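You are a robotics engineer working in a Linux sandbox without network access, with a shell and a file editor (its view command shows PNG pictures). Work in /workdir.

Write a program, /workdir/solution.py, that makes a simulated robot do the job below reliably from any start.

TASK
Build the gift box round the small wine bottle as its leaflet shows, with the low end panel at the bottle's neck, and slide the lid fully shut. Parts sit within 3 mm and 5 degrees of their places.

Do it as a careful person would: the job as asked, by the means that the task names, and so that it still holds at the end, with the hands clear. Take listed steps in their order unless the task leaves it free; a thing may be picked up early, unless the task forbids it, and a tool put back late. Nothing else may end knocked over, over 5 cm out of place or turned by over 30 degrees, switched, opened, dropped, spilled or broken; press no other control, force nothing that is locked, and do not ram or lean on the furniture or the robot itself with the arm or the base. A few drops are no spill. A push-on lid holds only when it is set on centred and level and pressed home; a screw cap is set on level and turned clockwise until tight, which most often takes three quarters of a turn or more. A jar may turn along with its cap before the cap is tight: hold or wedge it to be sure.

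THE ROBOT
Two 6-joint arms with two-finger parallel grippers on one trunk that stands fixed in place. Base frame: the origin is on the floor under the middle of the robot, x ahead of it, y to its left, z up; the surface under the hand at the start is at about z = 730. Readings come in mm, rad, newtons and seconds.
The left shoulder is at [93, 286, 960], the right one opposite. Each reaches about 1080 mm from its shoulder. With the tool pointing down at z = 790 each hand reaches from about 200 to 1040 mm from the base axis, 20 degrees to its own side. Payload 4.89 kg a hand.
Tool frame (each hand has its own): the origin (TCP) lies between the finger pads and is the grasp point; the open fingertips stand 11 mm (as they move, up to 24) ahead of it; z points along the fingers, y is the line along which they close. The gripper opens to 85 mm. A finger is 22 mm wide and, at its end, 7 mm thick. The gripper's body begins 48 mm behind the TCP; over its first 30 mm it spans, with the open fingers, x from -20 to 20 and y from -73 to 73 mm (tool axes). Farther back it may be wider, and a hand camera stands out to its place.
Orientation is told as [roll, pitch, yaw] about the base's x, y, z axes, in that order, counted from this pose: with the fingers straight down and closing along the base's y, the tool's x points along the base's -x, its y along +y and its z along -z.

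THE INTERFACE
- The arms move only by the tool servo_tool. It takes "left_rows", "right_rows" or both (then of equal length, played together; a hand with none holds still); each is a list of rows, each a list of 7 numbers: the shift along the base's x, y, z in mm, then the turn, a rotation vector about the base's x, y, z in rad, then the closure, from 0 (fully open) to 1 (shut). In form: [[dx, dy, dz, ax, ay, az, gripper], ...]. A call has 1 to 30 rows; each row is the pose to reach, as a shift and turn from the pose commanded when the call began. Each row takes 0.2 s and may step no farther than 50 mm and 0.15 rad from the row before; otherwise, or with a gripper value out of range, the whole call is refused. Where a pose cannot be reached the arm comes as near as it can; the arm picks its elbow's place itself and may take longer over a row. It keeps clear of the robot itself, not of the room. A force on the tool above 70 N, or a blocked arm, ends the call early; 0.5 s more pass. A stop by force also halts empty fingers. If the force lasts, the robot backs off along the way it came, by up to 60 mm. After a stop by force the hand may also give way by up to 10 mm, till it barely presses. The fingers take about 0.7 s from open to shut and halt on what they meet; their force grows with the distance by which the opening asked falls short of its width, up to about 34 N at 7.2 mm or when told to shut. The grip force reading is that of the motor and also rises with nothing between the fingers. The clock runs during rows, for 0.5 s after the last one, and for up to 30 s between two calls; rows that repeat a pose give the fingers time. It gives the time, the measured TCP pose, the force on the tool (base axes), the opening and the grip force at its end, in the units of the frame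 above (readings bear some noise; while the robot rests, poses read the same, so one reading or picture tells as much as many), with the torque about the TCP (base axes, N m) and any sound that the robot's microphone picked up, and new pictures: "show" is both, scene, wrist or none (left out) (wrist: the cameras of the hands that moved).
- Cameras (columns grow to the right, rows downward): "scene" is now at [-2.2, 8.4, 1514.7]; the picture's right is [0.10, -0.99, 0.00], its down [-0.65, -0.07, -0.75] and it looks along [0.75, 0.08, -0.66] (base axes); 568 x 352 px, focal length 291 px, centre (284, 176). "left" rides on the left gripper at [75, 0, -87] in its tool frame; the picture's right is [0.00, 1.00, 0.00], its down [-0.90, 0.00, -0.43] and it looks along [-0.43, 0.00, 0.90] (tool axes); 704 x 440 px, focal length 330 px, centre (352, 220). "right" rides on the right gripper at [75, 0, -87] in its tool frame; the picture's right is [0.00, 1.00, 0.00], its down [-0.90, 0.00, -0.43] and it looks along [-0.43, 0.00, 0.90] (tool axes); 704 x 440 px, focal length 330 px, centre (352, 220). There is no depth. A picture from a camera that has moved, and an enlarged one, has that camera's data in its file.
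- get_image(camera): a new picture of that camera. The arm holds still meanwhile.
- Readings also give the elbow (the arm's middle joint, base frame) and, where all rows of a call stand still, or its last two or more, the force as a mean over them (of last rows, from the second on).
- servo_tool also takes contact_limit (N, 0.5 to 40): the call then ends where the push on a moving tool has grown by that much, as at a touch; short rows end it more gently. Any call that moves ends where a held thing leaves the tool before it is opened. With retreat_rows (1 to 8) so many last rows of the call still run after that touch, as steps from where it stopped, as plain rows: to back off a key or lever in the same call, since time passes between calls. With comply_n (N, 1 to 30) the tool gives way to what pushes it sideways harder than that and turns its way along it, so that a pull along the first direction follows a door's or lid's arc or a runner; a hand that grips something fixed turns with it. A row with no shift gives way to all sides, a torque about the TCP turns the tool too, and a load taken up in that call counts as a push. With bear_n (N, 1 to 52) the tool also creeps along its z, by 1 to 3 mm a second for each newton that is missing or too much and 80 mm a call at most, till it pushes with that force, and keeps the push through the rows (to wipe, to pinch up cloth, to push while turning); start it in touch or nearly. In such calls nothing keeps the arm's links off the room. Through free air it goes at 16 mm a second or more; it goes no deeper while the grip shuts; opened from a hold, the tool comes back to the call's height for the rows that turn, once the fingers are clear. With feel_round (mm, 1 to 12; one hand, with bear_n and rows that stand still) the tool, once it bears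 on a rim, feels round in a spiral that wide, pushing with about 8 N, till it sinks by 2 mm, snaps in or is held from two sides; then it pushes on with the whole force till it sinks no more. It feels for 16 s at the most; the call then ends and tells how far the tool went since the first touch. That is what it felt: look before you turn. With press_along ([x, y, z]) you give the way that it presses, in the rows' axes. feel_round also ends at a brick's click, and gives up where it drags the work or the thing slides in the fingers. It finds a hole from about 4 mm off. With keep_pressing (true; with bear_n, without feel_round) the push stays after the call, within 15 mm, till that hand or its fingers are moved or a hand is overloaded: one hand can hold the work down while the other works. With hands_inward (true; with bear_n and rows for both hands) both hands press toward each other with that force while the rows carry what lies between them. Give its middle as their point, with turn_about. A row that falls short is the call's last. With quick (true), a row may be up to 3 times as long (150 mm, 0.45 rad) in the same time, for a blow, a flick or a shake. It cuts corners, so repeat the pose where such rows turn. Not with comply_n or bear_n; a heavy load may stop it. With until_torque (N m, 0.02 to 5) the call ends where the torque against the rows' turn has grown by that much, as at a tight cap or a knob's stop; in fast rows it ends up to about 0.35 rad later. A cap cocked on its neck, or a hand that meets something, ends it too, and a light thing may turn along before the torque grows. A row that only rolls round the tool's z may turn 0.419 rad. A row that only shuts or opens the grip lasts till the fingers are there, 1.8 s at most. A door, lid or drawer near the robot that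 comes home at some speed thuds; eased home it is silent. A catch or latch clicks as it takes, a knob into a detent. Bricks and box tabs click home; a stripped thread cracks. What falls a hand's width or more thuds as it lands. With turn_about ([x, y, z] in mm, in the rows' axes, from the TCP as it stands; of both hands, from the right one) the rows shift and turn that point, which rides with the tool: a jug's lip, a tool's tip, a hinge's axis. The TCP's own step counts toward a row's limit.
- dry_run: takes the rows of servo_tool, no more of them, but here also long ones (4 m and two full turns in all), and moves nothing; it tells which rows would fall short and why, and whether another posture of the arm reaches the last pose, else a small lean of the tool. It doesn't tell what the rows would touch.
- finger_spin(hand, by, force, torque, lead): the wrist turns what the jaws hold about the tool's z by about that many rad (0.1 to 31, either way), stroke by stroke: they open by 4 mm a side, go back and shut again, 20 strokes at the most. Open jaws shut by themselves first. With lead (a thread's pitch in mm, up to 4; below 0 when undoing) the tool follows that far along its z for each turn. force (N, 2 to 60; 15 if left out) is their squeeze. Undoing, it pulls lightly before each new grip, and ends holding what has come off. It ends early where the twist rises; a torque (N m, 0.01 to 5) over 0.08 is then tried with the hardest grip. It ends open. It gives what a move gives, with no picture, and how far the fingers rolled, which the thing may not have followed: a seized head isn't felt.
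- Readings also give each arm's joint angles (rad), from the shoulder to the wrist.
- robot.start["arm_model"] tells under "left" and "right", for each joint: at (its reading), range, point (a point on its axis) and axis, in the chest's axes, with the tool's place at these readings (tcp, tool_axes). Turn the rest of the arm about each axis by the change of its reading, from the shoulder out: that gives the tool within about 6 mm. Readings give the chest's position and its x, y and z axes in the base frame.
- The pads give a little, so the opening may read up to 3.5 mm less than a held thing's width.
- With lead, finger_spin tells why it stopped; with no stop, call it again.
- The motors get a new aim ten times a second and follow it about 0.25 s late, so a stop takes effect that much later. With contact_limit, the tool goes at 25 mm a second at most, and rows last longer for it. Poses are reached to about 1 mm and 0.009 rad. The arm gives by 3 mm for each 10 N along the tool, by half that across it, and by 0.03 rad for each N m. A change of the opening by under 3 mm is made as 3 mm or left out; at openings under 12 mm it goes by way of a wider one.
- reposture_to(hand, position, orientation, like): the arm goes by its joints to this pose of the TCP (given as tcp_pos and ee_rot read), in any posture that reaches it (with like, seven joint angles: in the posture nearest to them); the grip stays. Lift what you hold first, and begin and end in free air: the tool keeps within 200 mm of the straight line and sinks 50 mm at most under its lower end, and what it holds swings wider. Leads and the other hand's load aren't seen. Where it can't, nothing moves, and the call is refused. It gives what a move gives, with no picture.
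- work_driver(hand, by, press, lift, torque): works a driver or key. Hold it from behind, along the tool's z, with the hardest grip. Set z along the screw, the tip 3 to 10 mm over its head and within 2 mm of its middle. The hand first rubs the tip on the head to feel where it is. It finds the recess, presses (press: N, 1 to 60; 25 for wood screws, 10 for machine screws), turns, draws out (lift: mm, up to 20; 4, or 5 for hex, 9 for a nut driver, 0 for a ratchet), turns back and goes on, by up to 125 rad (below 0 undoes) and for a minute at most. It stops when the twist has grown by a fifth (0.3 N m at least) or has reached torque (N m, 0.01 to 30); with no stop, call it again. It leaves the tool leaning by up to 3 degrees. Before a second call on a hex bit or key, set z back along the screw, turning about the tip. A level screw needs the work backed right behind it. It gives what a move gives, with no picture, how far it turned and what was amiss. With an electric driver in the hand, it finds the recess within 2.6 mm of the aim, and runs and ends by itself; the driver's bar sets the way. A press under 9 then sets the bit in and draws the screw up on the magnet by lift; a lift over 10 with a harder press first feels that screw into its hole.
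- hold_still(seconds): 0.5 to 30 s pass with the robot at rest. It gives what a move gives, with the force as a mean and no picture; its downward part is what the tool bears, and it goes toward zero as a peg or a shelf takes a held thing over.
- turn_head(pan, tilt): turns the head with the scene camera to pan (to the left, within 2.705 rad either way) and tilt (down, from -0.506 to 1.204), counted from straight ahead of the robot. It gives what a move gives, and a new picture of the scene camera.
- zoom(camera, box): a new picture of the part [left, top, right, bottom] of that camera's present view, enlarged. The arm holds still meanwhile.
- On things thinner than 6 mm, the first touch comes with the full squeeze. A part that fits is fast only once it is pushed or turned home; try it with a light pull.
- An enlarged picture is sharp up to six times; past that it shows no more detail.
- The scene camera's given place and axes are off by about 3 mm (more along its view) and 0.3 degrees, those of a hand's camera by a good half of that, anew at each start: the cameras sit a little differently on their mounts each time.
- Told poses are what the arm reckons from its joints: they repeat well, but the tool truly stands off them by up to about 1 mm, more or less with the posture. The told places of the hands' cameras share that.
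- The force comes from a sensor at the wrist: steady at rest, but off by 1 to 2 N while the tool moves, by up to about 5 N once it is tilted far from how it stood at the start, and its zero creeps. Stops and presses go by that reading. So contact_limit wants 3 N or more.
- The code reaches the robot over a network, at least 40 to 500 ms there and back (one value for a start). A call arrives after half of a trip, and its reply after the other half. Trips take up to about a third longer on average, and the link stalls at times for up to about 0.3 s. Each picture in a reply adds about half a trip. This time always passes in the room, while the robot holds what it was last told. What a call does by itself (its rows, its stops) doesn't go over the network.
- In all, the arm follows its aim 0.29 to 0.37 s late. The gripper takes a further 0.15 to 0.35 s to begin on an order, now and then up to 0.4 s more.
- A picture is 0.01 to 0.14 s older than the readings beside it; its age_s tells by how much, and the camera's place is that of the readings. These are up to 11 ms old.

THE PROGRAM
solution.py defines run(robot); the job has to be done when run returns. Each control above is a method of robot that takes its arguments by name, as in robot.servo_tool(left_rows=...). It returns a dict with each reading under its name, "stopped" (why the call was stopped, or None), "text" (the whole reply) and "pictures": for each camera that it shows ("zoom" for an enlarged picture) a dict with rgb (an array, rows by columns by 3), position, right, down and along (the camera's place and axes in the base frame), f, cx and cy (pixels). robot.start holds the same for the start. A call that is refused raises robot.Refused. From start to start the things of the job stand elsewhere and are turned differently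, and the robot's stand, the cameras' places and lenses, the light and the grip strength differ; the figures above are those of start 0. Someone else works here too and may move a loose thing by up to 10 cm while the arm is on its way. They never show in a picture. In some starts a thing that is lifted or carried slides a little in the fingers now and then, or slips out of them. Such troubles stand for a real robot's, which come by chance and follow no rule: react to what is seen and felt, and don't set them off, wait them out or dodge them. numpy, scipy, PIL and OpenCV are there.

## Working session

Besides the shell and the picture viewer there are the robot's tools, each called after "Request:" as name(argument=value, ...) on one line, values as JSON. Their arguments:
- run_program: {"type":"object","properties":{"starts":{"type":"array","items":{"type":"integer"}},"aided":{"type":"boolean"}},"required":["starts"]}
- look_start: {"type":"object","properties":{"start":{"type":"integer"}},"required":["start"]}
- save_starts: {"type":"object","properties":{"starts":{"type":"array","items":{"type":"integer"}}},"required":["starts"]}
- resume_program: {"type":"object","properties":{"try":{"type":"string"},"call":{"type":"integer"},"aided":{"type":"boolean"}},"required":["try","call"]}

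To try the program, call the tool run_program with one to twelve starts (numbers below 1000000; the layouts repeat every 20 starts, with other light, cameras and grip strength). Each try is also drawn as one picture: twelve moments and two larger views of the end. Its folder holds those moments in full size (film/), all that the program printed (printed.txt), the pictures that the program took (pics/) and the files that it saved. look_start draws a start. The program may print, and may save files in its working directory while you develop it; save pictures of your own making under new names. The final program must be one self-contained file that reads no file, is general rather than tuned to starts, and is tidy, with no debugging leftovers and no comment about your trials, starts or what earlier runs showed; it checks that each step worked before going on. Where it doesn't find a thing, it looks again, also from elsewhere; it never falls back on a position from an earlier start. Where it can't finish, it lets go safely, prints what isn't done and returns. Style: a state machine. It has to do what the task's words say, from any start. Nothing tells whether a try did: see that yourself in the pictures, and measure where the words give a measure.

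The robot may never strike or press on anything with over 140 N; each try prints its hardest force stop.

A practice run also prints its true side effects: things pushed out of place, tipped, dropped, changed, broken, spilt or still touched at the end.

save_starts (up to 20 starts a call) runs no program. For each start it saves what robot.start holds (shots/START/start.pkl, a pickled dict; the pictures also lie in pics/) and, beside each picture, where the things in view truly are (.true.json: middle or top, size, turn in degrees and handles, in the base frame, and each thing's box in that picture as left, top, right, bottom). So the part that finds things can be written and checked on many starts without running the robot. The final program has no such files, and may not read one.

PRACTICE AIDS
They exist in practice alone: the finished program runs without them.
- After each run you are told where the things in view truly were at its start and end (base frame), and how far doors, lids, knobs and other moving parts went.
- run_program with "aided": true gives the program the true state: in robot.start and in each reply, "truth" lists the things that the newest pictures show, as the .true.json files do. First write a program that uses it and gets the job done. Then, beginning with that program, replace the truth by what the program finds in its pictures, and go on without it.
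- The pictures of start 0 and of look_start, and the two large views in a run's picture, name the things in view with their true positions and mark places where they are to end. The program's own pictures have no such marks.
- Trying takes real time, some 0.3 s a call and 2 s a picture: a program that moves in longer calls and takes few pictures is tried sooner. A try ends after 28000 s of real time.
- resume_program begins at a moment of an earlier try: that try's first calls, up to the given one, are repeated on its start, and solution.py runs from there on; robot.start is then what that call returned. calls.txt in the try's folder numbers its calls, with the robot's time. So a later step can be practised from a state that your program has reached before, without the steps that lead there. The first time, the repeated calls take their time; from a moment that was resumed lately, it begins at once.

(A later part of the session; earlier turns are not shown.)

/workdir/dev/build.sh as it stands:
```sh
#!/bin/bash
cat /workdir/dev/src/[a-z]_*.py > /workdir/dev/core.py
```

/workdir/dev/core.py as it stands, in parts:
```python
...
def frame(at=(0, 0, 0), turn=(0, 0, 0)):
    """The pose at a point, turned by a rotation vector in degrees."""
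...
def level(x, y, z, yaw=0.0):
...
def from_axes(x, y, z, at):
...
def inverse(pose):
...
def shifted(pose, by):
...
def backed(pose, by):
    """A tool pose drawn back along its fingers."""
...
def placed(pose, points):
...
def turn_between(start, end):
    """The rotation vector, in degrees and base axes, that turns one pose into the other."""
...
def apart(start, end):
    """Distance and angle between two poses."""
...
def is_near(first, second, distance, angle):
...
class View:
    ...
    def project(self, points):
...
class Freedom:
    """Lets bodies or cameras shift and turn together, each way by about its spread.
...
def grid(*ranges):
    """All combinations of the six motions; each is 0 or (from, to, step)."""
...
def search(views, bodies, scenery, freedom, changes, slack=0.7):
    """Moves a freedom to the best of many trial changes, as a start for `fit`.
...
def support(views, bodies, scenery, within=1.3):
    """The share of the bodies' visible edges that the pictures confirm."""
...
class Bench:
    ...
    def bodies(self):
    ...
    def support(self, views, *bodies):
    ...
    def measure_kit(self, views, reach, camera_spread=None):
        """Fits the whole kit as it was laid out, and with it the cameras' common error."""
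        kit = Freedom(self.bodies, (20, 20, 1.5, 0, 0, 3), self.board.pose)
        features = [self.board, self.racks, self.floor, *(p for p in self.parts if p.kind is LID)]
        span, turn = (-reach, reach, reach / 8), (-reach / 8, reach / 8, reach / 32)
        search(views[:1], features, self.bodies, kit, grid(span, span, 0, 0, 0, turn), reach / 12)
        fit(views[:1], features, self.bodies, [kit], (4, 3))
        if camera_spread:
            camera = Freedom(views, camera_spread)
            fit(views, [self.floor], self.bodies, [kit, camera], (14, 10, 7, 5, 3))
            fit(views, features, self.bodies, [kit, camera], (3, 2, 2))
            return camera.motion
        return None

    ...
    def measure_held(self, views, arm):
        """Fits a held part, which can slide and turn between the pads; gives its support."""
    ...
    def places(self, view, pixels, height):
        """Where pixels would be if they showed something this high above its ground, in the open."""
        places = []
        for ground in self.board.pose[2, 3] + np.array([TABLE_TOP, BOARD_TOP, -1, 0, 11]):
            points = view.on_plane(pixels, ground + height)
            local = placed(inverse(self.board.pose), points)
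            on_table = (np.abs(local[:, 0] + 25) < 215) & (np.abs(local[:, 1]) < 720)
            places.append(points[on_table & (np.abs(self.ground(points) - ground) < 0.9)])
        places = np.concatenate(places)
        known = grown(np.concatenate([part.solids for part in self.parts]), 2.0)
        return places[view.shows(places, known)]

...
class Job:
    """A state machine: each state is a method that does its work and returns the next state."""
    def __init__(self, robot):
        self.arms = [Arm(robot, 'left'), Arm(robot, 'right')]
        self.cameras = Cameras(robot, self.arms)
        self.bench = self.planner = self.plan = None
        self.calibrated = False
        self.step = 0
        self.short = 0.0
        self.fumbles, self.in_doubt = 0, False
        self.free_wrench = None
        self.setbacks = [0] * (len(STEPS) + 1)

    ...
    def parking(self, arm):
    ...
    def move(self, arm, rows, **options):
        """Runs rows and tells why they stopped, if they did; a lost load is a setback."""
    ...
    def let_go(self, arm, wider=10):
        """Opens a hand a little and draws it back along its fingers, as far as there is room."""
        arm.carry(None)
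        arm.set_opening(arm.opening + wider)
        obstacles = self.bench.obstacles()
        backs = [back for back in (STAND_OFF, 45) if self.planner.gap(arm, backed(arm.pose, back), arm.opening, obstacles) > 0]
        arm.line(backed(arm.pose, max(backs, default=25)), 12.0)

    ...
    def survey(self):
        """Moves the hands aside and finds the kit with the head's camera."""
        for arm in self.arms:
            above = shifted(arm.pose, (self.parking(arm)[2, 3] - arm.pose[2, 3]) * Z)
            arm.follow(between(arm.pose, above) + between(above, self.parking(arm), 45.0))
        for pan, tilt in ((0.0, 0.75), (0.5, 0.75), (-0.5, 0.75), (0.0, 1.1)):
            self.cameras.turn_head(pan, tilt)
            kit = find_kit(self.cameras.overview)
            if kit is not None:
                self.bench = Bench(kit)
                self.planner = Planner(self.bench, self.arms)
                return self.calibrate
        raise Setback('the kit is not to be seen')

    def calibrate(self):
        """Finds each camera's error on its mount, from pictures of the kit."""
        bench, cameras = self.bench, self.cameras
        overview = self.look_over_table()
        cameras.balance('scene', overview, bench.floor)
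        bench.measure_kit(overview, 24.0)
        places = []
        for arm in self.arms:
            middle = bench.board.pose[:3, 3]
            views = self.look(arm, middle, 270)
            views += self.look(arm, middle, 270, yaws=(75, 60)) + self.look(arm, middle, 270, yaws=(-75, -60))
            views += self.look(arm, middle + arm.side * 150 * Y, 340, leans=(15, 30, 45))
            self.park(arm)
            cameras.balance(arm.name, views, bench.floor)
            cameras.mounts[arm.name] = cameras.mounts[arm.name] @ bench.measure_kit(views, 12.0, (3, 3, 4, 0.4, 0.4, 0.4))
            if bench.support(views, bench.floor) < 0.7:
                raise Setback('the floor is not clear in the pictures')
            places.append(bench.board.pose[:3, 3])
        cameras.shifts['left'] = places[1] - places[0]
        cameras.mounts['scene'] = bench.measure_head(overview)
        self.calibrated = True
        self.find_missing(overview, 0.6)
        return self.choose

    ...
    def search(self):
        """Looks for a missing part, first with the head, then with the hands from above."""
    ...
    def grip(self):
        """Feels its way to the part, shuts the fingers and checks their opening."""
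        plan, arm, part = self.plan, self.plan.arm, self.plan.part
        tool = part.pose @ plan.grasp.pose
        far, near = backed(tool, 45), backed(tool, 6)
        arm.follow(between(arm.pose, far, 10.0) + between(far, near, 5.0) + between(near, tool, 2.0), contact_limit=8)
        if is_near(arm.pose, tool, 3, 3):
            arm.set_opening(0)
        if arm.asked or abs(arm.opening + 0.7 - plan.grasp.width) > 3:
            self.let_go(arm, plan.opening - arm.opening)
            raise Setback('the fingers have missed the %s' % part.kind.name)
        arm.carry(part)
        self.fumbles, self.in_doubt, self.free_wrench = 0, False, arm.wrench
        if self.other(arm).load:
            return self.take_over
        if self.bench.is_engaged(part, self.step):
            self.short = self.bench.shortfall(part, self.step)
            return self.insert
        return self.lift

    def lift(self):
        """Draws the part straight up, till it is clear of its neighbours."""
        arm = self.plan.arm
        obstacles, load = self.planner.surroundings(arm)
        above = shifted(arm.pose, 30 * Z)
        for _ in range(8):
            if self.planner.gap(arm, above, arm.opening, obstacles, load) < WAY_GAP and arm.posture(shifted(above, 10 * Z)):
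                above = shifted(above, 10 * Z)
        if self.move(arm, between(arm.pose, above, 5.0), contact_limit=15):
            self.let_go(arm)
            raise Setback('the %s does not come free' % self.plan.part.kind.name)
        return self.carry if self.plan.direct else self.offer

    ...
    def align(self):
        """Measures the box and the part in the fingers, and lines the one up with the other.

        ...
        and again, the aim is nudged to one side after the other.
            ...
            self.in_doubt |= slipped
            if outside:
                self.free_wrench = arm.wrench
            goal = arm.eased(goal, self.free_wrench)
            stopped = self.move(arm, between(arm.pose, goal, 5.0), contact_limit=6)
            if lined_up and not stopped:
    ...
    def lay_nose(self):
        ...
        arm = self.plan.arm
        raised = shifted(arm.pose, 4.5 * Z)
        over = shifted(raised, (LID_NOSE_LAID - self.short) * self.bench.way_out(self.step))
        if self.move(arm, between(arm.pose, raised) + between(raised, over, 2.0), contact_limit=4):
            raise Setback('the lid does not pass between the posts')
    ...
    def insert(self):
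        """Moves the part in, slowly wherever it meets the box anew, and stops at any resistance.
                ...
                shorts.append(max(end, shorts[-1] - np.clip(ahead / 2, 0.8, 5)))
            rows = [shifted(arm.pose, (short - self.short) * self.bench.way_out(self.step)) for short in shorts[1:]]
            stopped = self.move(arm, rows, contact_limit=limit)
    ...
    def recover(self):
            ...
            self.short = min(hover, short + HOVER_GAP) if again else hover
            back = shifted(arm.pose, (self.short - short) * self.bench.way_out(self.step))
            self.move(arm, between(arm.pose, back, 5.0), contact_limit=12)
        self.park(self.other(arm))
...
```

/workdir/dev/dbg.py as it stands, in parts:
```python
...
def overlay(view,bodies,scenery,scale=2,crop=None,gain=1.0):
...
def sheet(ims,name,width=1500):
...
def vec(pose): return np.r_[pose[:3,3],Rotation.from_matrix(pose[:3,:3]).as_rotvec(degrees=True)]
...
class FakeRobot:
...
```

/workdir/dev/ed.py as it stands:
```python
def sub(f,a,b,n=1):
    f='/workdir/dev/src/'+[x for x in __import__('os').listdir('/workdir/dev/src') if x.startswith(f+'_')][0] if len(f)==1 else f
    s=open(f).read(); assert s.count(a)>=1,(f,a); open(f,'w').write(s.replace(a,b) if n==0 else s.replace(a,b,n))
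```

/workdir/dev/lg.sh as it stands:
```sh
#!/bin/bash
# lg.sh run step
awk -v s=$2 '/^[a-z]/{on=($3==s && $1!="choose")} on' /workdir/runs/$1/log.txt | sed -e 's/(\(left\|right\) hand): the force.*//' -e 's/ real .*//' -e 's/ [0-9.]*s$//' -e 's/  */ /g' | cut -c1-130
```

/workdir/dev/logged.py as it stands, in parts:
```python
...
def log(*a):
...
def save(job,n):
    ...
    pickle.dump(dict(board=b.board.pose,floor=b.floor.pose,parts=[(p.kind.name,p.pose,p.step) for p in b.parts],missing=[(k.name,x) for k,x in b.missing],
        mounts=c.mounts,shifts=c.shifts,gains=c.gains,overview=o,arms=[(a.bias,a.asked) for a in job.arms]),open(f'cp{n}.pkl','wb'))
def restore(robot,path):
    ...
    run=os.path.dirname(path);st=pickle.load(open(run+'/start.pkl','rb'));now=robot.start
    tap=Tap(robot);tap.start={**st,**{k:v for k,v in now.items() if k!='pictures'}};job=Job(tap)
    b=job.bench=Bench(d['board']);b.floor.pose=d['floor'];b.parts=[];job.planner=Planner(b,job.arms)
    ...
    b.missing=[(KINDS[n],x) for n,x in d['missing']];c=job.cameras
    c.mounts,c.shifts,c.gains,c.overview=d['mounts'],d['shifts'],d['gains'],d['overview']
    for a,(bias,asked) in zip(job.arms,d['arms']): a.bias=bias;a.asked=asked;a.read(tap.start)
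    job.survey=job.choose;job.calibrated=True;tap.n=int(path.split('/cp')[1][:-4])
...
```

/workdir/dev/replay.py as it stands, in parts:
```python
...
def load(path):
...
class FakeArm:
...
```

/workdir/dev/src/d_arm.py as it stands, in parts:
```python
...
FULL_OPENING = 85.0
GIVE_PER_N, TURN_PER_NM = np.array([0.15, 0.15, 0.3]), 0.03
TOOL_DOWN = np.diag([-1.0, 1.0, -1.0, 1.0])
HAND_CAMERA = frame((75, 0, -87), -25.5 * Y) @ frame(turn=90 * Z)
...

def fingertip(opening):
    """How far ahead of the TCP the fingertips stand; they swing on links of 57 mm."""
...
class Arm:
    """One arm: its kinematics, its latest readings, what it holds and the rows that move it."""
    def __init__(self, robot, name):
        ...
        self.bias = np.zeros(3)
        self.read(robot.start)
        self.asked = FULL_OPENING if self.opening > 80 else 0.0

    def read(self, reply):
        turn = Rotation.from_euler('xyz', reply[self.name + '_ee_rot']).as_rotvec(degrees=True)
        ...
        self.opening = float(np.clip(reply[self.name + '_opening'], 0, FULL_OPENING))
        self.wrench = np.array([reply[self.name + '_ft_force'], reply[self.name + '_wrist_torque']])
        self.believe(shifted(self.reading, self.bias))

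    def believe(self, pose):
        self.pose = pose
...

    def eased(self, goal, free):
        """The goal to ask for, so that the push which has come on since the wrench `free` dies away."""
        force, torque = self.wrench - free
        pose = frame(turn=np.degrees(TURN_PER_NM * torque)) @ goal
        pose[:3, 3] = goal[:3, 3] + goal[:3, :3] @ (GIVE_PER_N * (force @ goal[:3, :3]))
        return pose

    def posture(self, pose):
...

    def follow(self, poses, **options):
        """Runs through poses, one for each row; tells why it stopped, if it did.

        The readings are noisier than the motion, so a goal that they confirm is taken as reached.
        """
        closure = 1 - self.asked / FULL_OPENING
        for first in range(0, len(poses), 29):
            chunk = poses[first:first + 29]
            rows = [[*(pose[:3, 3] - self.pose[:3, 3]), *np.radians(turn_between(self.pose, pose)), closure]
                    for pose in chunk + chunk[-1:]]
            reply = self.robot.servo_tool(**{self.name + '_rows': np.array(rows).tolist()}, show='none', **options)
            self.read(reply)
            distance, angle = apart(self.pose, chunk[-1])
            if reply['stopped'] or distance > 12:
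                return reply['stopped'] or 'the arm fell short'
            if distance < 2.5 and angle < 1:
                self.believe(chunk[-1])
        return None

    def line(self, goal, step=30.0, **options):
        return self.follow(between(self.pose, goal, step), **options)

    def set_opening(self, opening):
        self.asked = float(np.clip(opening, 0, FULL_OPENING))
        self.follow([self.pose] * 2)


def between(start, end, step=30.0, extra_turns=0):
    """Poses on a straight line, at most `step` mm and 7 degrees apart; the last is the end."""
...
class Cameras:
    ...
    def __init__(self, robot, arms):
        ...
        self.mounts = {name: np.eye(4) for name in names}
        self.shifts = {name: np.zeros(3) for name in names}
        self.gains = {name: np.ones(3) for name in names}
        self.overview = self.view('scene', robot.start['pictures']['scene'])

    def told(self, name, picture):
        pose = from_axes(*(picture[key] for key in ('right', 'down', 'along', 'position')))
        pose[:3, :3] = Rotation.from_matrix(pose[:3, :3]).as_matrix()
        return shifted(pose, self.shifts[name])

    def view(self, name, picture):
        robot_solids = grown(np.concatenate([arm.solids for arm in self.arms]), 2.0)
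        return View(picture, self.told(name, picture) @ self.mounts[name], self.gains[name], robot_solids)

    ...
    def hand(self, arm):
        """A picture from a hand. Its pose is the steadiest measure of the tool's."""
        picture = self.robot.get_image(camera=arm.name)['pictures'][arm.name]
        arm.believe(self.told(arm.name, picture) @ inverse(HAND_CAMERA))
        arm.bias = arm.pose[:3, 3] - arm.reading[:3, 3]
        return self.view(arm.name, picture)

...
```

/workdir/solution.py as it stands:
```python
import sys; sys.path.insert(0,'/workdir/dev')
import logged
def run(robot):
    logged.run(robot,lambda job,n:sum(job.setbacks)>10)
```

View /tmp/a.png

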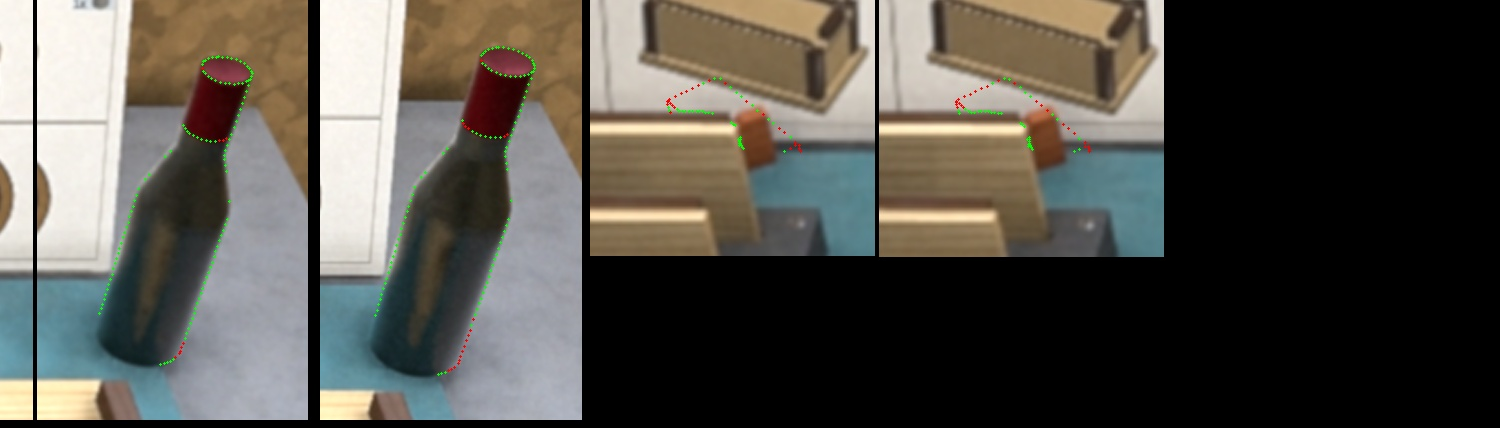

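```bash
cd /workdir/dev; for s in 24 21 26; do echo == $s; grep -h built ../runs/021_start$s/log.txt | cut -c1-200; done; ./lg.sh 021_start24 7 | head -70
```

```text
== 24
   built []
   built [(0, 0.9, 184)]
   built [(0, 0.9, 176), (1, 0.9, 292)]
   built [(0, 0.8, 119), (2, 0.9, 117), (1, 0.9, 197)]
   built [(0, 0.9, 244), (2, 0.9, 236), (3, 0.9, 119), (1, 0.9, 136)]
   built [(0, 0.8, 119), (2, 0.9, 97), (3, 0.9, 112), (1, 0.9, 90), (4, 0.9, 71)]
   built [(0, 0.8, 256), (2, 0.9, 265), (3, 0.8, 115), (1, 0.8, 73), (5, 1.0, 62), (4, 0.9, 41)]
   built [(0, 0.4, 79), (2, 0.9, 97), (3, 0.8, 208), (1, 0.4, 148), (5, 1.0, 59), (6, 0.8, 148), (4, 0.9, 41)]
   built [(0, 0.9, 80), (2, 0.9, 105), (3, 0.9, 165), (1, 0.3, 173), (5, 1.0, 45), (6, 0.8, 139), (4, 0.9, 35)]
   built [(0, 0.8, 100), (2, 1.0, 83), (3, 1.0, 146), (1, 0.2, 103), (5, 0.8, 17), (7, 0.8, 350), (6, 0.8, 120), (4, 0.6, 12)]
   built [(0, 0.9, 125), (2, 0.9, 154), (3, 1.0, 100), (1, 0.2, 202), (5, 1.0, 27), (7, 0.9, 360), (8, 1.0, 263), (6, 0.7, 111), (4, 0.0, 0)]
   built [(0, 0.9, 84), (2, 0.8, 78), (3, 0.9, 165), (1, 0.3, 126), (5, 0.8, 17), (7, 0.8, 350), (8, 0.9, 257), (9, 0.9, 37), (6, 0.7, 79), (4, 0.0, 0)]
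   built [(0, 0.8, 80), (2, 1.0, 98), (3, 0.9, 122), (1, 0.3, 90), (5, 0.0, 0), (7, 1.0, 281), (8, 1.0, 225), (9, 0.9, 29), (10, 0.2, 6), (6, 0.0, 0), (4, 0.0, 0)]
== 21
   built []
   built [(0, 0.8, 256)]
   built [(0, 0.8, 192), (1, 0.9, 294)]
   built [(0, 0.8, 180), (2, 0.9, 151), (1, 0.9, 147)]
   built [(0, 0.8, 155), (2, 0.9, 290), (3, 0.9, 143), (1, 0.9, 179)]
   built [(0, 0.8, 180), (2, 0.8, 143), (3, 1.0, 249), (1, 0.9, 284), (4, 0.8, 257)]
   built [(0, 0.9, 301), (2, 0.8, 314), (3, 0.9, 131), (1, 0.8, 102), (5, 0.9, 65), (4, 0.7, 58)]
   built [(0, 0.9, 185), (2, 0.8, 169), (3, 1.0, 132), (1, 0.9, 125), (5, 0.9, 57), (6, 0.8, 175), (4, 0.7, 62)]
   built [(0, 0.9, 118), (2, 0.8, 112), (3, 0.9, 166), (1, 0.9, 132), (5, 0.8, 15), (7, 0.9, 335), (6, 0.7, 103), (4, 0.6, 12)]
   built [(0, 0.9, 142), (2, 0.8, 179), (3, 1.0, 109), (1, 0.9, 234), (5, 1.0, 27), (7, 0.9, 377), (8, 0.9, 272), (6, 0.8, 114), (4, 0.0, 0)]
   built [(0, 0.8, 112), (2, 0.7, 96), (3, 0.9, 131), (1, 0.9, 192), (5, 0.8, 37), (7, 0.9, 394), (8, 0.8, 225), (9, 1.0, 35), (6, 0.7, 98), (4, 0.0, 4)]
   built [(0, 0.8, 97), (2, 0.9, 128), (3, 0.9, 136), (1, 0.9, 124), (5, 0.0, 0), (7, 1.0, 280), (8, 1.0, 236), (9, 1.0, 48), (10, 0.2, 6), (6, 0.0, 0), (4, 0.0, 0)]
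== 26
   built []
   built [(0, 0.9, 199)]
   built [(1, 0.9, 347), (0, 0.9, 172)]
   built [(1, 0.8, 339), (0, 1.0, 122), (2, 1.0, 100)]
   built [(1, 0.8, 280), (0, 1.0, 187), (2, 1.0, 210), (3, 0.8, 162)]
   built [(1, 0.9, 183), (0, 1.0, 122), (2, 1.0, 100), (3, 0.9, 290), (4, 0.8, 172)]
   built [(1, 0.5, 13), (0, 0.9, 301), (2, 0.9, 279), (3, 0.8, 143), (5, 0.9, 27), (4, 0.9, 68)]
   built [(1, 0.9, 181), (0, 0.9, 196), (2, 0.9, 248), (3, 0.8, 143), (5, 0.7, 31), (6, 0.6, 182), (4, 0.8, 45)]
   built [(1, 0.9, 120), (0, 0.8, 124), (2, 0.9, 90), (3, 0.9, 179), (5, 0.8, 15), (7, 0.9, 335), (6, 0.6, 101), (4, 0.5, 13)]
   built [(1, 0.9, 240), (0, 0.9, 164), (2, 0.9, 166), (3, 0.9, 130), (5, 0.7, 27), (7, 0.9, 338), (8, 0.9, 270), (6, 0.7, 107), (4, 0.0, 0)]
   built [(1, 0.9, 82), (0, 0.8, 30), (2, 0.9, 81), (3, 1.0, 100), (5, 0.0, 0), (7, 0.8, 180), (8, 0.9, 178), (9, 0.3, 7), (6, 0.4, 21), (4, 0.0, 0)]
   built [(1, 0.9, 104), (0, 0.7, 109), (2, 1.0, 104), (3, 0.8, 159), (5, 0.0, 0), (7, 0.8, 284), (8, 0.9, 244), (9, 0.9, 37), (10, 0.1, 6), (6, 0.0, 0), (4, 0.0, 0)]
approach step 7 call 173 t 395
 32 loose d [ 2.2 0.3 -0.4] [-0.2 0.1 -0.3] sup [0.99, 0.92] 0.95 at [841.4 319.9 785.3]
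grip step 7 call 176 t 400
 f [841.9 318.4 826.5] [ 0.2 -1.3 1.2] [14. 8. 1.]
 opening 16.4
lift step 7 call 178 t 407
 f [841.9 318.6 866.2] [ 0.1 -0.5 -0.3] [3. 7. 0.]
carry step 7 call 179 t 410
align step 7 call 181 t 418
 32 box d [-0.1 0.1 0. ] [-0.1 -0.1 -0.1] sup [0.9, 0.95] 0.89 at [784.3 20.4 749.8]
 33 held d [-0.1 0.5 -7.2] [-0.6 -0.7 -0.4] sup [1.0, 0.88] 0.91 at [832.2 21. 886. ]
 f [831.7 22.7 940.4] [ 0.5 -0.3 -0.3] [ 5. 13. -3.]
 33 box d [ 0.1 -0.3 0. ] [ 0. -0.1 0. ] sup [0.92, 0.94, 0.1] 0.85 at [784.4 20.2 749.8]
 34 held d [ 0. -0.2 -0.1] [0.2 0. 0. ] sup [0.94, 0.86, 0.93] 0.9 at [831.8 21. 892.7]
 f [830.9 21.5 940.3] [ 0.3 -0.2 -0.2] [ 4. 9. -2.]
insert step 7 call 190 t 435
 f [830.9 21.7 913.5] [ 0.5 -0.6 1.4] [18. 16. 5.]
 short 70.0
align step 7 call 191 t 438
 34 box d [0.1 0.7 0.2] [-0. 0.1 -0. ] sup [0.81, 0.92] 0.84 at [784.6 20.9 750.1]
 35 held d [-0. 4.5 -4.9] [ 6.2 -0.1 0.2] sup [0.92, 0.88] 0.89 at [830.8 24.8 860.6]
 SETBACK the side panel has caught and moved in the fingers
recover step 7 call 193 t 438
 f [831. 21.6 934.8] [ 0.1 -0.1 -0.1] [ 2. 5. -1.]
align step 7 call 194 t 442
 35 box d [-0.1 -0.2 -0. ] [ 0. -0. -0.] sup [0.92, 0.95, 0.15] 0.79 at [784.5 20.7 750. ]
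 36 held d [-0. -0.1 -0. ] [0.1 0.1 0. ] sup [1.0, 0.84, 0.92] 0.9 at [830.7 24.4 882.1]
 f [831.8 23.8 935.5] [ 0.5 -0.5 -0.5] [ 9. 9. -3.]
 36 box d [ 0.6 -0.2 0.4] [-0. -0. -0.] sup [0.86, 0.92, 0.1] 0.8 at [785.1 20.4 750.4]
 37 held d [-0. 0.1 0.1] [ 0. 0. -0.1] sup [0.99, 0.92, 0.9] 0.93 at [831.8 20.3 883.3]
 f [831.7 24.1 935.3] [ 0.4 0. -0.5] [ 1. 10. 2.]
insert step 7 call 206 t 470
 f [832. 24.3 917.3] [0.8 0.2 0.3] [ 0. 16. -1.]
 short 70.0
align step 7 call 207 t 474
 37 box d [-0.3 0.2 -0.3] [0. 0.1 0. ] sup [0.9, 0.94] 0.85 at [784.8 20.7 750.1]
 38 held d [-0.2 0. -0.1] [-0.1 0.4 -0.1] sup [0.98, 0.89] 0.92 at [831.5 21.2 864.7]
 f [831.7 24.1 918.2] [ 0.8 -0.4 -0.2] [ 7. 16. -4.]
insert step 7 call 210 t 476
 ! 211 stopped in row 16 
 f [832.1 23.1 854.7] [ 0.8 -2.1 0.2] [ 7. 14. -3.]
 f [832. 24.1 851.7] [-0.5 -1.7 6.7] [-3. 10. -2.]
 short 4.0
align step 7 call 213 t 484
 38 box d [-0.1 -0.3 -0.1] [-0. 0. -0.] sup [0.9, 0.94] 0.76 at [784.7 20.4 750. ]
 39 held d [ 0.1 -1.2 -0.2] [-1.7 -0.1 0. ] sup [1.0, 0.87] 0.92 at [832.6 18.9 798.7]
 f [830.9 23. 851.4] [ 1.5 -1.4 2.8] [-19. 16. -3.]
insert step 7 call 216 t 486
 ! 217 stopped in row 4 
 f [831. 22.8 851.2] [ 0.7 -0.9 1.8] [-8. 5. 0.]
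 ! 219 stopped in row 5 
 f [831. 22.6 851.1] [ 1. -0.4 1.1] [-9. 11. -1.]
 short 3.0
release step 7 call 220 t 493
inspect step 7 call 222 t 497
 39 box d [ 0.1 0.1 -0.1] [-0. -0. 0.1] sup [0.93, 0.93] 0.73 at [784.8 20.5 749.9]
 40 seated d [-0.3 -0.8 6.4] [ 0.4 -0.6 0.2] sup [0.93, 0.62] 0.74 at [831.6 19.9 801.2]
 built [(0, 0.4, 79), (2, 0.9, 97), (3, 0.8, 208), (1, 0.4, 148), (5, 1.0, 59), (6, 0.8, 148), (4, 0.9, 41)]
 SETBACK the side panel does not sit right
recover step 7 call 224 t 497
approach step 7 call 224 t 497
 41 loose d [-0.1 -0.7 -0.1] [ 0. -0.1 0. ] sup [0.98, 0.59] 0.74 at [831.5 19.3 801.2]
grip step 7 call 227 t 500
 f [830.1 21.2 841.5] [0.6 0.4 1. ] [-3. 11. 1.]
 opening 16.1
insert step 7 call 229 t 507
 ! 230 stopped in row 4 
 f [830.1 21.3 841.5] [0.8 0.1 1.5] [ 2. 10. 1.]
 SETBACK the side panel sticks 6 mm before its seat
recover step 7 call 231 t 510
```

```bash
cd /workdir/dev; python -c "
import cv2
from dbg import *
sheet([cv2.imread('../runs/021_start24/'+f) for f in ['m035_held.jpg','m038_held.jpg','m039_held.jpg','m040_seated.jpg']],'/tmp/a.png',1700)"; sed -n 208,224p ../runs/021_start24/calls.txt | cut -c1-200
```

```text
208 474.1 s get_image
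209 474.5 s zoom
210 476.4 s servo_tool
211 480.4 s servo_tool
212 481.8 s servo_tool
213 483.9 s servo_tool
214 484.2 s get_image
215 484.6 s zoom
216 486.5 s servo_tool
217 488.1 s servo_tool
218 489.6 s servo_tool
219 491.7 s servo_tool
220 493.1 s servo_tool
221 495.0 s servo_tool
222 497.3 s servo_tool
223 497.6 s get_image
224 498.0 s zoom
```

View /tmp/a.png

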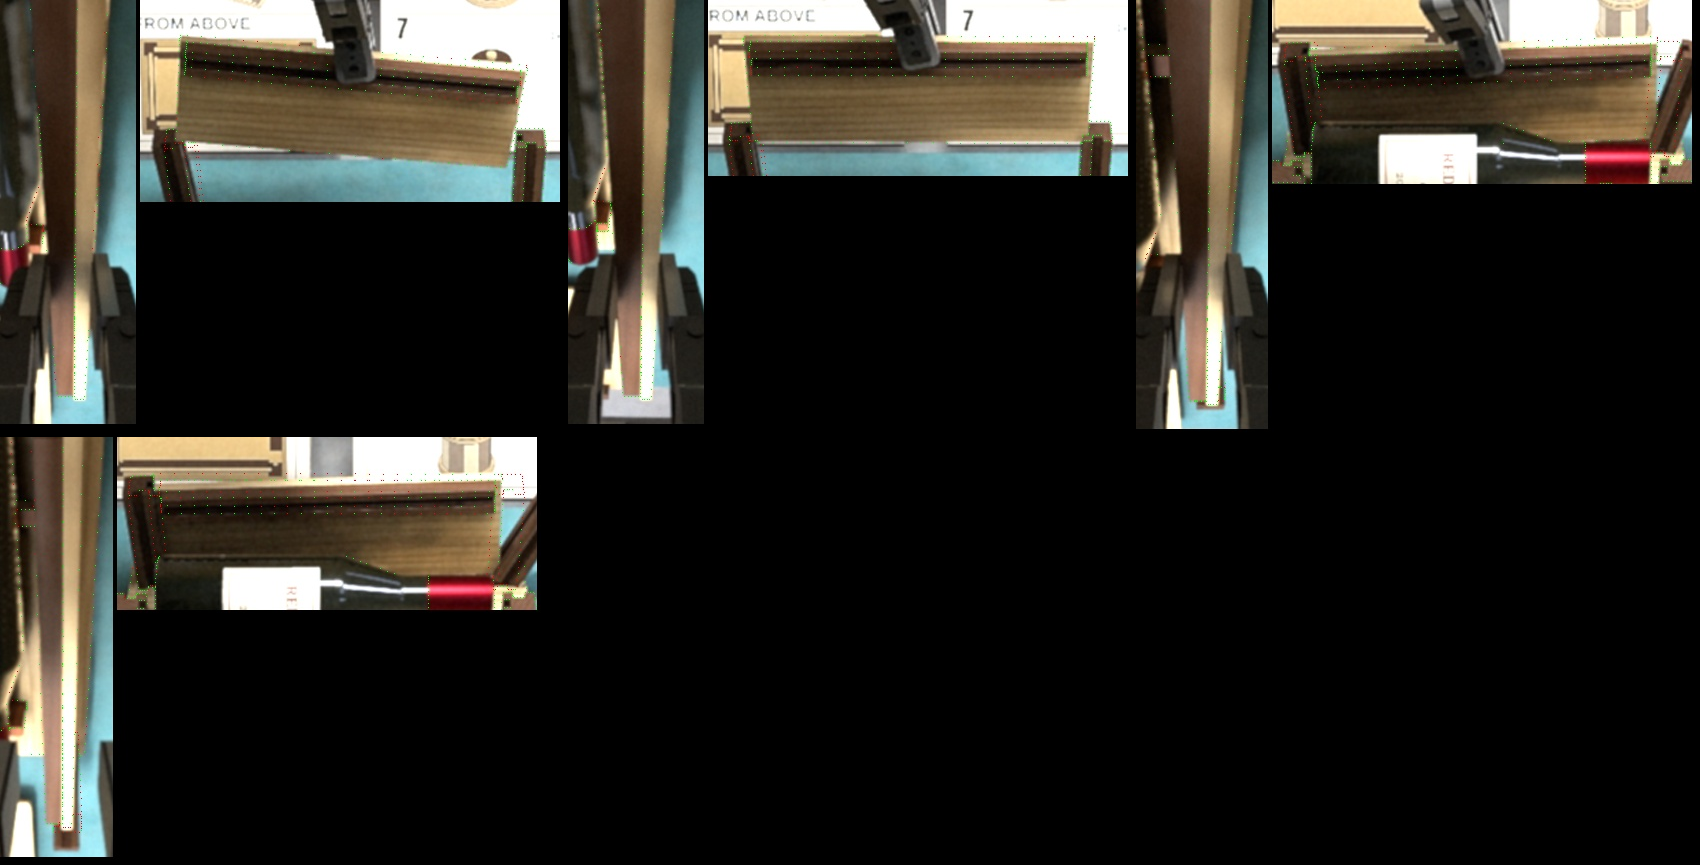

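```bash
cd /workdir/dev; grep -h SETBACK ../runs/021_*/log.txt | sed 's/[0-9]\+ mm/N mm/' | sort | uniq -c | sort -rn; python brief.py 021 | grep -E "==|SETBACK" | grep -v "no grasp\|not where" | cut -c1-90 | awk '{k=$0; sub(/^ *[a-z_]+ [0-9]+ [0-9]+ /,"",k); s=$2; if($1=="=="){printf "\n%s: ",$2} else {printf "[%s %s] ", s, ($0~/sticks/)?$(NF-4):(($0~/caught/)?"caught":"other")}}'
```

```text
     18   SETBACK the corner post sticks N mm before its seat
     11   SETBACK no grasp suits the foot cradle
     10   SETBACK the bottle is not where it was
      5   SETBACK the side panel has caught and moved in the fingers
      4   SETBACK the side panel sticks N mm before its seat
      3   SETBACK the neck cradle sticks N mm before its seat
      2   SETBACK the tall end panel has caught and moved in the fingers
      1   SETBACK the side panel does not sit right
      1   SETBACK the lid sticks N mm before its seat
      1   SETBACK the foot cradle has slipped out of the fingers
      1   SETBACK the corner post does not line up with the box

021_start20: 
021_start21: 
021_start23: [2 7] [2 7] [2 7] [2 6] [2 7] [2 6] [3 6] [4 other] [11 41] 
021_start24: [3 6] [5 7] [7 caught] [7 other] [7 6] [7 caught] 
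021_start26: [3 6] [3 5] [3 6] [3 6] [3 6] [9 caught] [9 caught] 
021_start28: [2 6] [2 7] [2 6] [5 7] [5 7] [7 caught] [7 caught] [7 caught] [7 75] [7 75] 
021_start29: [1 7] 
021_start30: [2 other] [3 6] [7 76] 
```

```bash
cd /workdir/dev; cat ../runs/024_start26/solution.py | head -60; cat ../runs/024_start26/printed.txt | head -40
```

```text
import sys; sys.path.insert(0,'/workdir/dev')
import logged
from dbg import *
def stop(job,n):
    if n!='insert': return False
    arm=job.plan.arm;part=arm.load;g=arm.pose.copy();log=logged.log;robot=arm.robot
    top=shifted(g,-20.5*Z);arm.line(top,5.0);first=True
    for d,bear,w in [((0,0),6,3),((1,0),6,3),((-3,0),6,3),((-1,2),6,3),((1,-2),6,3),((.5,1),3,3),((-2.5,-1),3,3),((1.5,1.5),3,4)]:
        p=shifted(top,(*d,0));arm.line(p,2.0);t0=robot.t
        r=robot.servo_tool(**{arm.name+'_rows':[[0,0,0,0,0,0,1]]*3},show='none',bear_n=bear,feel_round=w,press_along=[0,0,-1]);arm.read(r)
        if first: print(r['text'][:900]);first=False
        q=arm.pose.copy();f=r[arm.name+'_ft_force']
        arm.line(shifted(arm.pose,(top[2,3]+3-arm.pose[2,3])*Z),3.0)
        v=job.look_at_box(arm);h=arm.hold;job.bench.measure_held(v,arm)
        print(d,bear,'t',round(r['t']-t0,1),'at',np.round(q[:3,3]-g[:3,3]+(0,0,29.5),1),'f',f,'box',np.round(job.bench.floor.pose[:2,3],1),'slip',np.round(apart(h,arm.hold),1),str(r['stopped'])[:200])
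    return True
def run(robot):
    logged.run(robot,stop,cp='/workdir/runs/021_start26/cp71.pkl')
t: 161.7
left_tcp_pos: [530.6, 651.0, 1069.6]
left_ee_rot: [0.003, 0.003, 0.436]
left_ft_force: [0.5, 0.6, 0.0]
left_mean force: [0.59, 0.54, -0.01]
left_wrist_torque: [-0.07, 0.08, 0.0]
left_opening: 85.2
left_finger_force: 0.1
left_joint angles: [-0.712, 0.052, 0.0, 1.703, 1.754, 1.574, -0.276]
left_elbow: [82.1, 429.0, 1384.0]
right_tcp_pos: [734.3, -188.5, 829.3]
right_ee_rot: [-0.011, 0.003, -1.569]
right_ft_force: [0.0, -0.1, 0.3]
right_mean force: [-0.67, -0.22, 3.6]
right_wrist_torque: [0.04, 0.01, 0.01]
right_opening: 18.0
right_finger_force: 24.8
right_joint angles: [0.14, 0.698, 0.0, 1.447, 2.136, 1.567, 1.709]
right_elbow: [330.1, -375.0, 1285.2]
right joints allow a turn about the tool's z of: [1.222, -4.712]
the right tool went since the first touch: [0.3, -0.3, -5.5]
chest position: [0.0, 0.1, 960.0]
chest axes: [[1.0, 0.0, 0.0], [0.0, 1.0, 0.0], [0.0, 0.0, 1.0]]
head pan,
(0, 0) 6 t 2.9 at [0.7 0.  0.4] f [0.0, -0.1, 0.3] box [783.8 -79.2] slip [0.2 0.2] stopped in row 3 (right hand): it sank and bears again, or is held from two sides; the commanded pose is now the measured one
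(1, 0) 6 t 3.9 at [ 1.2 -0.5 -0.1] f [0.3, -0.2, 0.8] box [784.4 -79.5] slip [0.  0.1] stopped in row 3 (right hand): it sank and bears again, or is held from two sides; the commanded pose is now the measured one
(-3, 0) 6 t 7.3 at [-0.6  0.4  0.5] f [0.5, -0.6, 0.9] box [784.  -79.5] slip [0.5 0.4] stopped in row 3 (right hand): it sank and bears again, or is held from two sides; the commanded pose is now the measured one
(-1, 2) 6 t 4.5 at [-0.1  0.8  0.2] f [0.5, 0.1, 0.8] box [783.4 -79.5] slip [0.2 0.2] stopped in row 3 (right hand): it sank and bears again, or is held from two sides; the commanded pose is now the measured one
(1, -2) 6 t 6.9 at [-1.3  0.4  0.4] f [0.5, -0.6, 0.7] box [783.1 -80.3] slip [0.3 0.3] stopped in row 3 (right hand): it sank and bears again, or is held from two sides; the commanded pose is now the measured one
(0.5, 1) 3 t 16.5 at [-0.   0.6  0.3] f [0.5, -0.4, 0.3] box [783.2 -81.5] slip [0.7 0.6] stopped in row 3 (right hand): it sank and bears again, or is held from two sides; the commanded pose is now the measured one
(-2.5, -1) 3 t 4.8 at [-1.6 -0.7  0.4] f [0.4, 0.1, 0.5] box [782.7 -81.8] slip [0.2 0.2] stopped in row 3 (right hand): it sank and bears again, or is held from two sides; the commanded pose is now the measured one
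(1.5, 1.5) 3 t 17.5 at [ 1.7 -1.3  6.2] f [2.0, 1.6, 2.5] box [785.1 -81. ] slip [0.4 0.5] None
setbacks [0, 0, 0, 0, 0, 0, 0, 0, 0, 0, 0, 0, 0] real 310
```

```bash
cd /workdir/dev; cat > /tmp/q.py <<'E'
import sys; sys.path.insert(0,'/workdir/dev')
from replay import *
ims=[]
for n in (34,35,37,38,39):
    f=glob.glob('/workdir/runs/021_start24/m%03d_held.pkl'%n)[0]
    views,b,args=load(f);part=b.bodies[args[0]];b.measure_held(views[:2],FakeArm(args[1],part))
    out=[]
    for p in b.box[1:]:
        if p.step in(0,1):
            s=b.support(views[:2],p);old=p.pose
            fr=Freedom([p],(.3,.3,.5,3,3,1),level(*p.pose[:3,3]))
            search(views[:2],[p],b.bodies,fr,grid(0,0,0,(-8,8,.5),(-8,8,.5),0));fit(views[:2],[p],b.bodies,[fr],(3,2,2))
            out.append((p.step,round(s,2),fr.value,round(b.support(views[:2],p),2)));p.pose=old
            v=views[1];px=v.project(placed(p.pose,(0,0,70)));c=[px[0]-45,px[1]-40,px[0]+45,px[1]+50]
            ims.append(overlay(v,[],b.bodies,3.2,c,1.8))
    print(n,*out)
sheet(ims,'/tmp/a.png',1500)
E
python /tmp/q.py
```

```text
34 (0, np.float64(0.82), array([ 0. ,  0. ,  0.1,  0. , -0.3,  0.3]), np.float64(0.83)) (1, np.float64(0.95), array([ 0. , -0. ,  0.1, -0. , -0.4, -0.4]), np.float64(0.95))
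35 (0, np.float64(0.37), array([-0. ,  0.2,  0.2, -6.3,  1. , -0.4]), np.float64(0.83)) (1, np.float64(0.93), array([ 0.2,  0.1, -0.3,  0.1, -0.1, -0.4]), np.float64(0.95))
37 (0, np.float64(0.39), array([ 0. ,  0.2,  0.2, -5.7,  0.9, -0.3]), np.float64(0.85)) (1, np.float64(0.96), array([ 0.2,  0. , -0.2,  0. , -0.1, -0.5]), np.float64(0.97))
38 (0, np.float64(0.38), array([ 0. ,  0.2,  0.1, -3.5,  0.3,  0.1]), np.float64(0.8)) (1, np.float64(0.94), array([ 0.1,  0.1,  0.2, -0.1, -1.1, -0.3]), np.float64(0.96))
39 (0, np.float64(0.45), array([-0. ,  0.3,  0.1, -2.9,  0. , -0.7]), np.float64(0.86)) (1, np.float64(0.42), array([ 0. ,  0. ,  0.3, -1.5, -0.1,  0.4]), np.float64(0.57))
```

View /tmp/a.png

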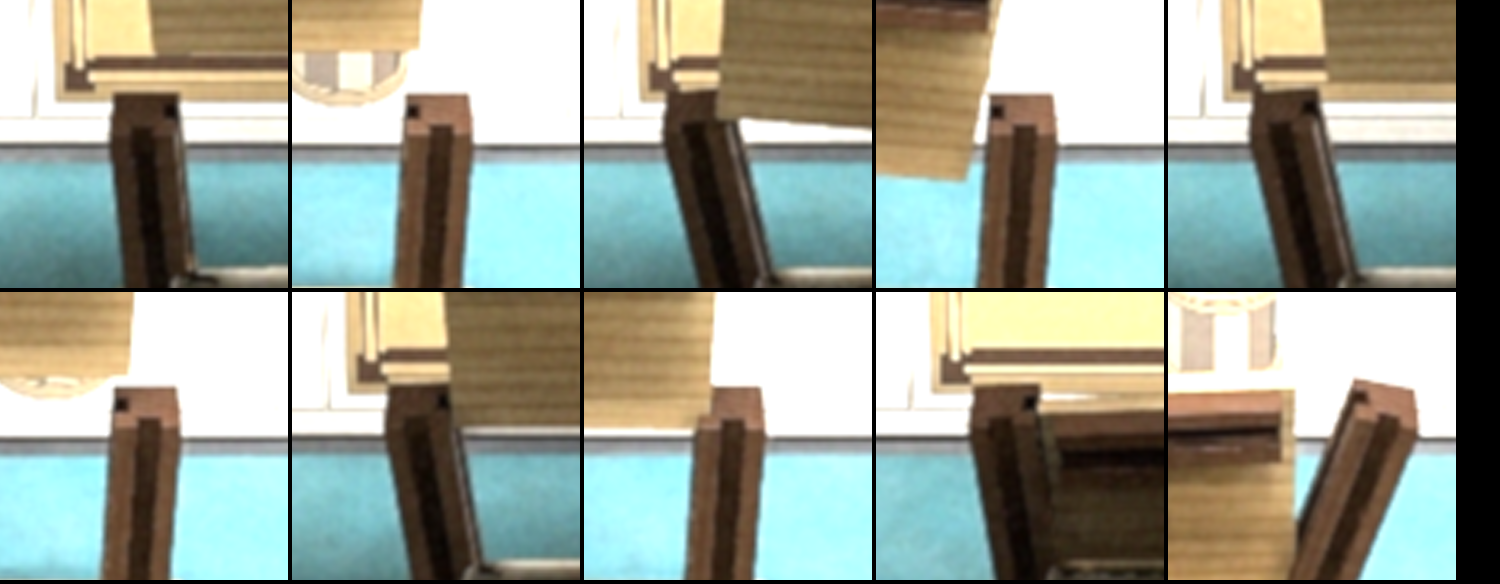

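```bash
cd /workdir/dev; cat > /tmp/e1.py <<'E'
import sys; sys.path.insert(0,'/workdir/dev')
from ed import sub
sub('d',"GIVE_PER_N, TURN_PER_NM = np.array([0.15, 0.15, 0.3]), 0.03\n","")
sub('d','''        self.read(robot.start)
        self.asked = FULL_OPENING if self.opening > 80 else 0.0
''','''        self.read(robot.start)
        self.aim = self.pose
        self.asked = FULL_OPENING if self.opening > 80 else 0.0
''')
sub('d','''        self.wrench = np.array([reply[self.name + '_ft_force'], reply[self.name + '_wrist_torque']])
''','')
sub('d','''    def eased(self, goal, free):
        """The goal to ask for, so that the push which has come on since the wrench `free` dies away."""
        force, torque = self.wrench - free
        pose = frame(turn=np.degrees(TURN_PER_NM * torque)) @ goal
        pose[:3, 3] = goal[:3, 3] + goal[:3, :3] @ (GIVE_PER_N * (force @ goal[:3, :3]))
        return pose
''','''    def wrench(self):
        """The force and the torque on the tool at rest."""
        reply = self.robot.hold_still(seconds=0.6)
        return np.array([reply[self.name + '_ft_force'], reply[self.name + '_wrist_torque']])
''')
a=open('/workdir/dev/src/d_arm.py').read()
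i=a.index('    def follow(');j=a.index('def between(')
a=a[:i]+'''    def follow(self, poses, **options):
        """Runs through poses, one for each row; tells why it stopped, if it did.

        Rows count from the aim: the pose last asked for, which the tool only comes near to.
        """
        closure = 1 - self.asked / FULL_OPENING
        for first in range(0, len(poses), 29):
            chunk = poses[first:first + 29]
            rows = [[*(pose[:3, 3] - self.aim[:3, 3]), *np.radians(turn_between(self.aim, pose)), closure]
                    for pose in chunk + chunk[-1:]]
            reply = self.robot.servo_tool(**{self.name + '_rows': np.array(rows).tolist()}, show='none', **options)
            self.read(reply)
            stopped = reply['stopped'] or (None if is_near(self.pose, chunk[-1], 8, 4) else 'the arm fell short')
            self.aim = self.pose if stopped else chunk[-1]
            if stopped:
                return stopped
        return None

    def line(self, goal, step=30.0, **options):
        return self.follow(between(self.aim, goal, step), **options)

    def set_opening(self, opening):
        self.asked = float(np.clip(opening, 0, FULL_OPENING))
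        self.follow([self.aim] * 2)


'''+a[j:]
open('/workdir/dev/src/d_arm.py','w').write(a)
sub('d',"        self.shifts = {name: np.zeros(3) for name in names}\n","")
sub('d','''        self.overview = self.view('scene', robot.start['pictures']['scene'])

    def told(self, name, picture):
        pose = from_axes(*(picture[key] for key in ('right', 'down', 'along', 'position')))
        pose[:3, :3] = Rotation.from_matrix(pose[:3, :3]).as_matrix()
        return shifted(pose, self.shifts[name])
''','''        self.overview = self.view('scene', robot.start['pictures']['scene'])
''')
sub('d',"self.told(name, picture) @ self.mounts[name]","told_pose(picture) @ self.mounts[name]")
sub('d','''        arm.believe(self.told(arm.name, picture) @ inverse(HAND_CAMERA))
        arm.bias = arm.pose[:3, 3] - arm.reading[:3, 3]
''','''        arm.sight(picture)
''')
sub('d','''        """A picture from a hand. Its pose is the steadiest measure of the tool's."""\n''','')
sub('d','''    def believe(self, pose):''','''    def sight(self, picture):
        """Takes the tool's pose from that of its camera, which is steadier than the readings."""
        self.believe(told_pose(picture) @ inverse(HAND_CAMERA))
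        self.bias = self.pose[:3, 3] - self.reading[:3, 3]

    def believe(self, pose):''')
sub('d','''        self.aim = self.pose
        self.asked''','''        self.sight(robot.start['pictures'][name])
        self.aim = self.pose
        self.asked''')
sub('d','''def fingertip(opening):''','''def told_pose(picture):
    pose = from_axes(*(picture[key] for key in ('right', 'down', 'along', 'position')))
    pose[:3, :3] = Rotation.from_matrix(pose[:3, :3]).as_matrix()
    return pose


def fingertip(opening):''')
sub('e',"(20, 20, 1.5, 0, 0, 3)","(20, 20, 0, 0, 0, 3)")
sub('g',"        places = []\n","")
sub('g',"""            places.append(bench.board.pose[:3, 3])
        cameras.shifts['left'] = places[1] - places[0]
""","")
sub('g',"between(above, self.parking(arm), 45.0)","between(above, self.parking(arm), 40.0)")
sub('g',"        self.free_wrench = None\n","")
sub('g',"self.fumbles, self.in_doubt, self.free_wrench = 0, False, arm.wrench","self.fumbles, self.in_doubt = 0, False")
sub('g',"""            if outside:
                self.free_wrench = arm.wrench
            goal = arm.eased(goal, self.free_wrench)
            stopped = self.move(arm, between(arm.pose, goal, 5.0), contact_limit=6)""","""            stopped = self.move(arm, between(arm.aim, goal, 5.0), contact_limit=6)""")
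sub('g',"raised = shifted(arm.pose, 4.5 * Z)","raised = shifted(arm.aim, 4.5 * Z)")
sub('g',"between(arm.pose, raised) +","between(arm.aim, raised) +")
sub('g',"rows = [shifted(arm.pose, (short - self.short)","rows = [shifted(arm.aim, (short - self.short)")
sub('g',"above = shifted(arm.pose, 30 * Z)","above = shifted(arm.aim, 30 * Z)")
sub('g',"between(arm.pose, above, 5.0)","between(arm.aim, above, 5.0)")
sub('g',"back = shifted(arm.pose, (self.short","back = shifted(arm.aim, (self.short")
sub('g',"between(arm.pose, back, 5.0)","between(arm.aim, back, 5.0)")
sub('g',"arm.line(backed(arm.pose, max(backs","arm.line(backed(arm.aim, max(backs")
sub('/workdir/dev/logged.py',"shifts=c.shifts,","")
sub('/workdir/dev/logged.py',"c.mounts,c.shifts,c.gains,c.overview=d['mounts'],d['shifts'],d['gains'],d['overview']","c.mounts,c.gains,c.overview=d['mounts'],d['gains'],d['overview']")
sub('/workdir/dev/logged.py',"arms=[(a.bias,a.asked) for a in job.arms]","arms=[(a.bias,a.asked,a.aim) for a in job.arms]")
sub('/workdir/dev/logged.py',"for a,(bias,asked) in zip(job.arms,d['arms']): a.bias=bias;a.asked=asked;a.read(tap.start)","for a,(bias,asked,*aim) in zip(job.arms,d['arms']): a.bias=bias;a.asked=asked;a.read(tap.start);a.aim=aim[0] if aim else a.pose")
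sub('/workdir/dev/logged.py',"tap.start={**st,**{k:v for k,v in now.items() if k!='pictures'}};job=Job(tap)","tap.start=st;job=Job(tap);tap.start={**st,**{k:v for k,v in now.items() if k!='pictures'}}")
sub('/workdir/dev/logged.py',"STATES=",'''_fo=Arm.follow
def follow(self,poses,**o):
    before=self.aim;r=_fo(self,poses,**o)
    if not r: log('      e',self.name[0],int(apart(before,self.aim)[0]),'slow' if o else 'fast',np.round(self.pose[:3,3]-self.aim[:3,3],2).tolist(),np.round(turn_between(self.aim,self.pose),2).tolist())
    return r
Arm.follow=follow
STATES=''')
E
python /tmp/e1.py; bash build.sh; python -c "
from dbg import *
r=FakeRobot(0);a=Arm(r,'left');print(a.bias,vec(a.pose));print([k for k in r.start])
for s in range(6): r=FakeRobot(s);print(Arm(r,'left').bias,Arm(r,'right').bias)
"; grep -n "hold_still" -r ../runs/0*/solution.py | head -3
```

```text
[-0.36501946 -0.53148085  0.05801989] [ 6.36334981e+02  4.22868519e+02  9.81758020e+02 -4.25907941e-02
 -1.79891411e+02 -4.12569465e-03]
['stopped', 'text', 't', 'left_tcp_pos', 'left_ee_rot', 'left_ft_force', 'left_wrist_torque', 'left_opening', 'left_finger_force', 'left_joint angles', 'left_elbow', 'right_tcp_pos', 'right_ee_rot', 'right_ft_force', 'right_wrist_torque', 'right_opening', 'right_finger_force', 'right_joint angles', 'right_elbow', 'chest position', 'chest axes', 'head pan, tilt', 'pictures', 'arm_model']
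[-0.36501946 -0.53148085  0.05801989] [-1.17421273  0.46150064  0.22238701]
[0.84531878 0.15971772 0.23909783] [ 0.06234181 -0.64506185  0.3816395 ]
[ 0.59573636 -0.40749925  0.08267247] [-0.42109579 -0.45211664  0.68194409]
[ 0.58287153  0.38354929 -0.01476143] [ 0.11802454 -0.91890362  0.4155437 ]
[0.79579141 0.48447357 0.0826722 ] [ 0.35313964 -0.94185856  0.44585778]
[-0.14032251 -1.23105373 -0.23473896] [-1.44815948 -0.26428061  0.15853017]
../runs/023_start26/solution.py:19:        r2=robot.hold_still(seconds=1.5);e2=err(told(),cmd)
```

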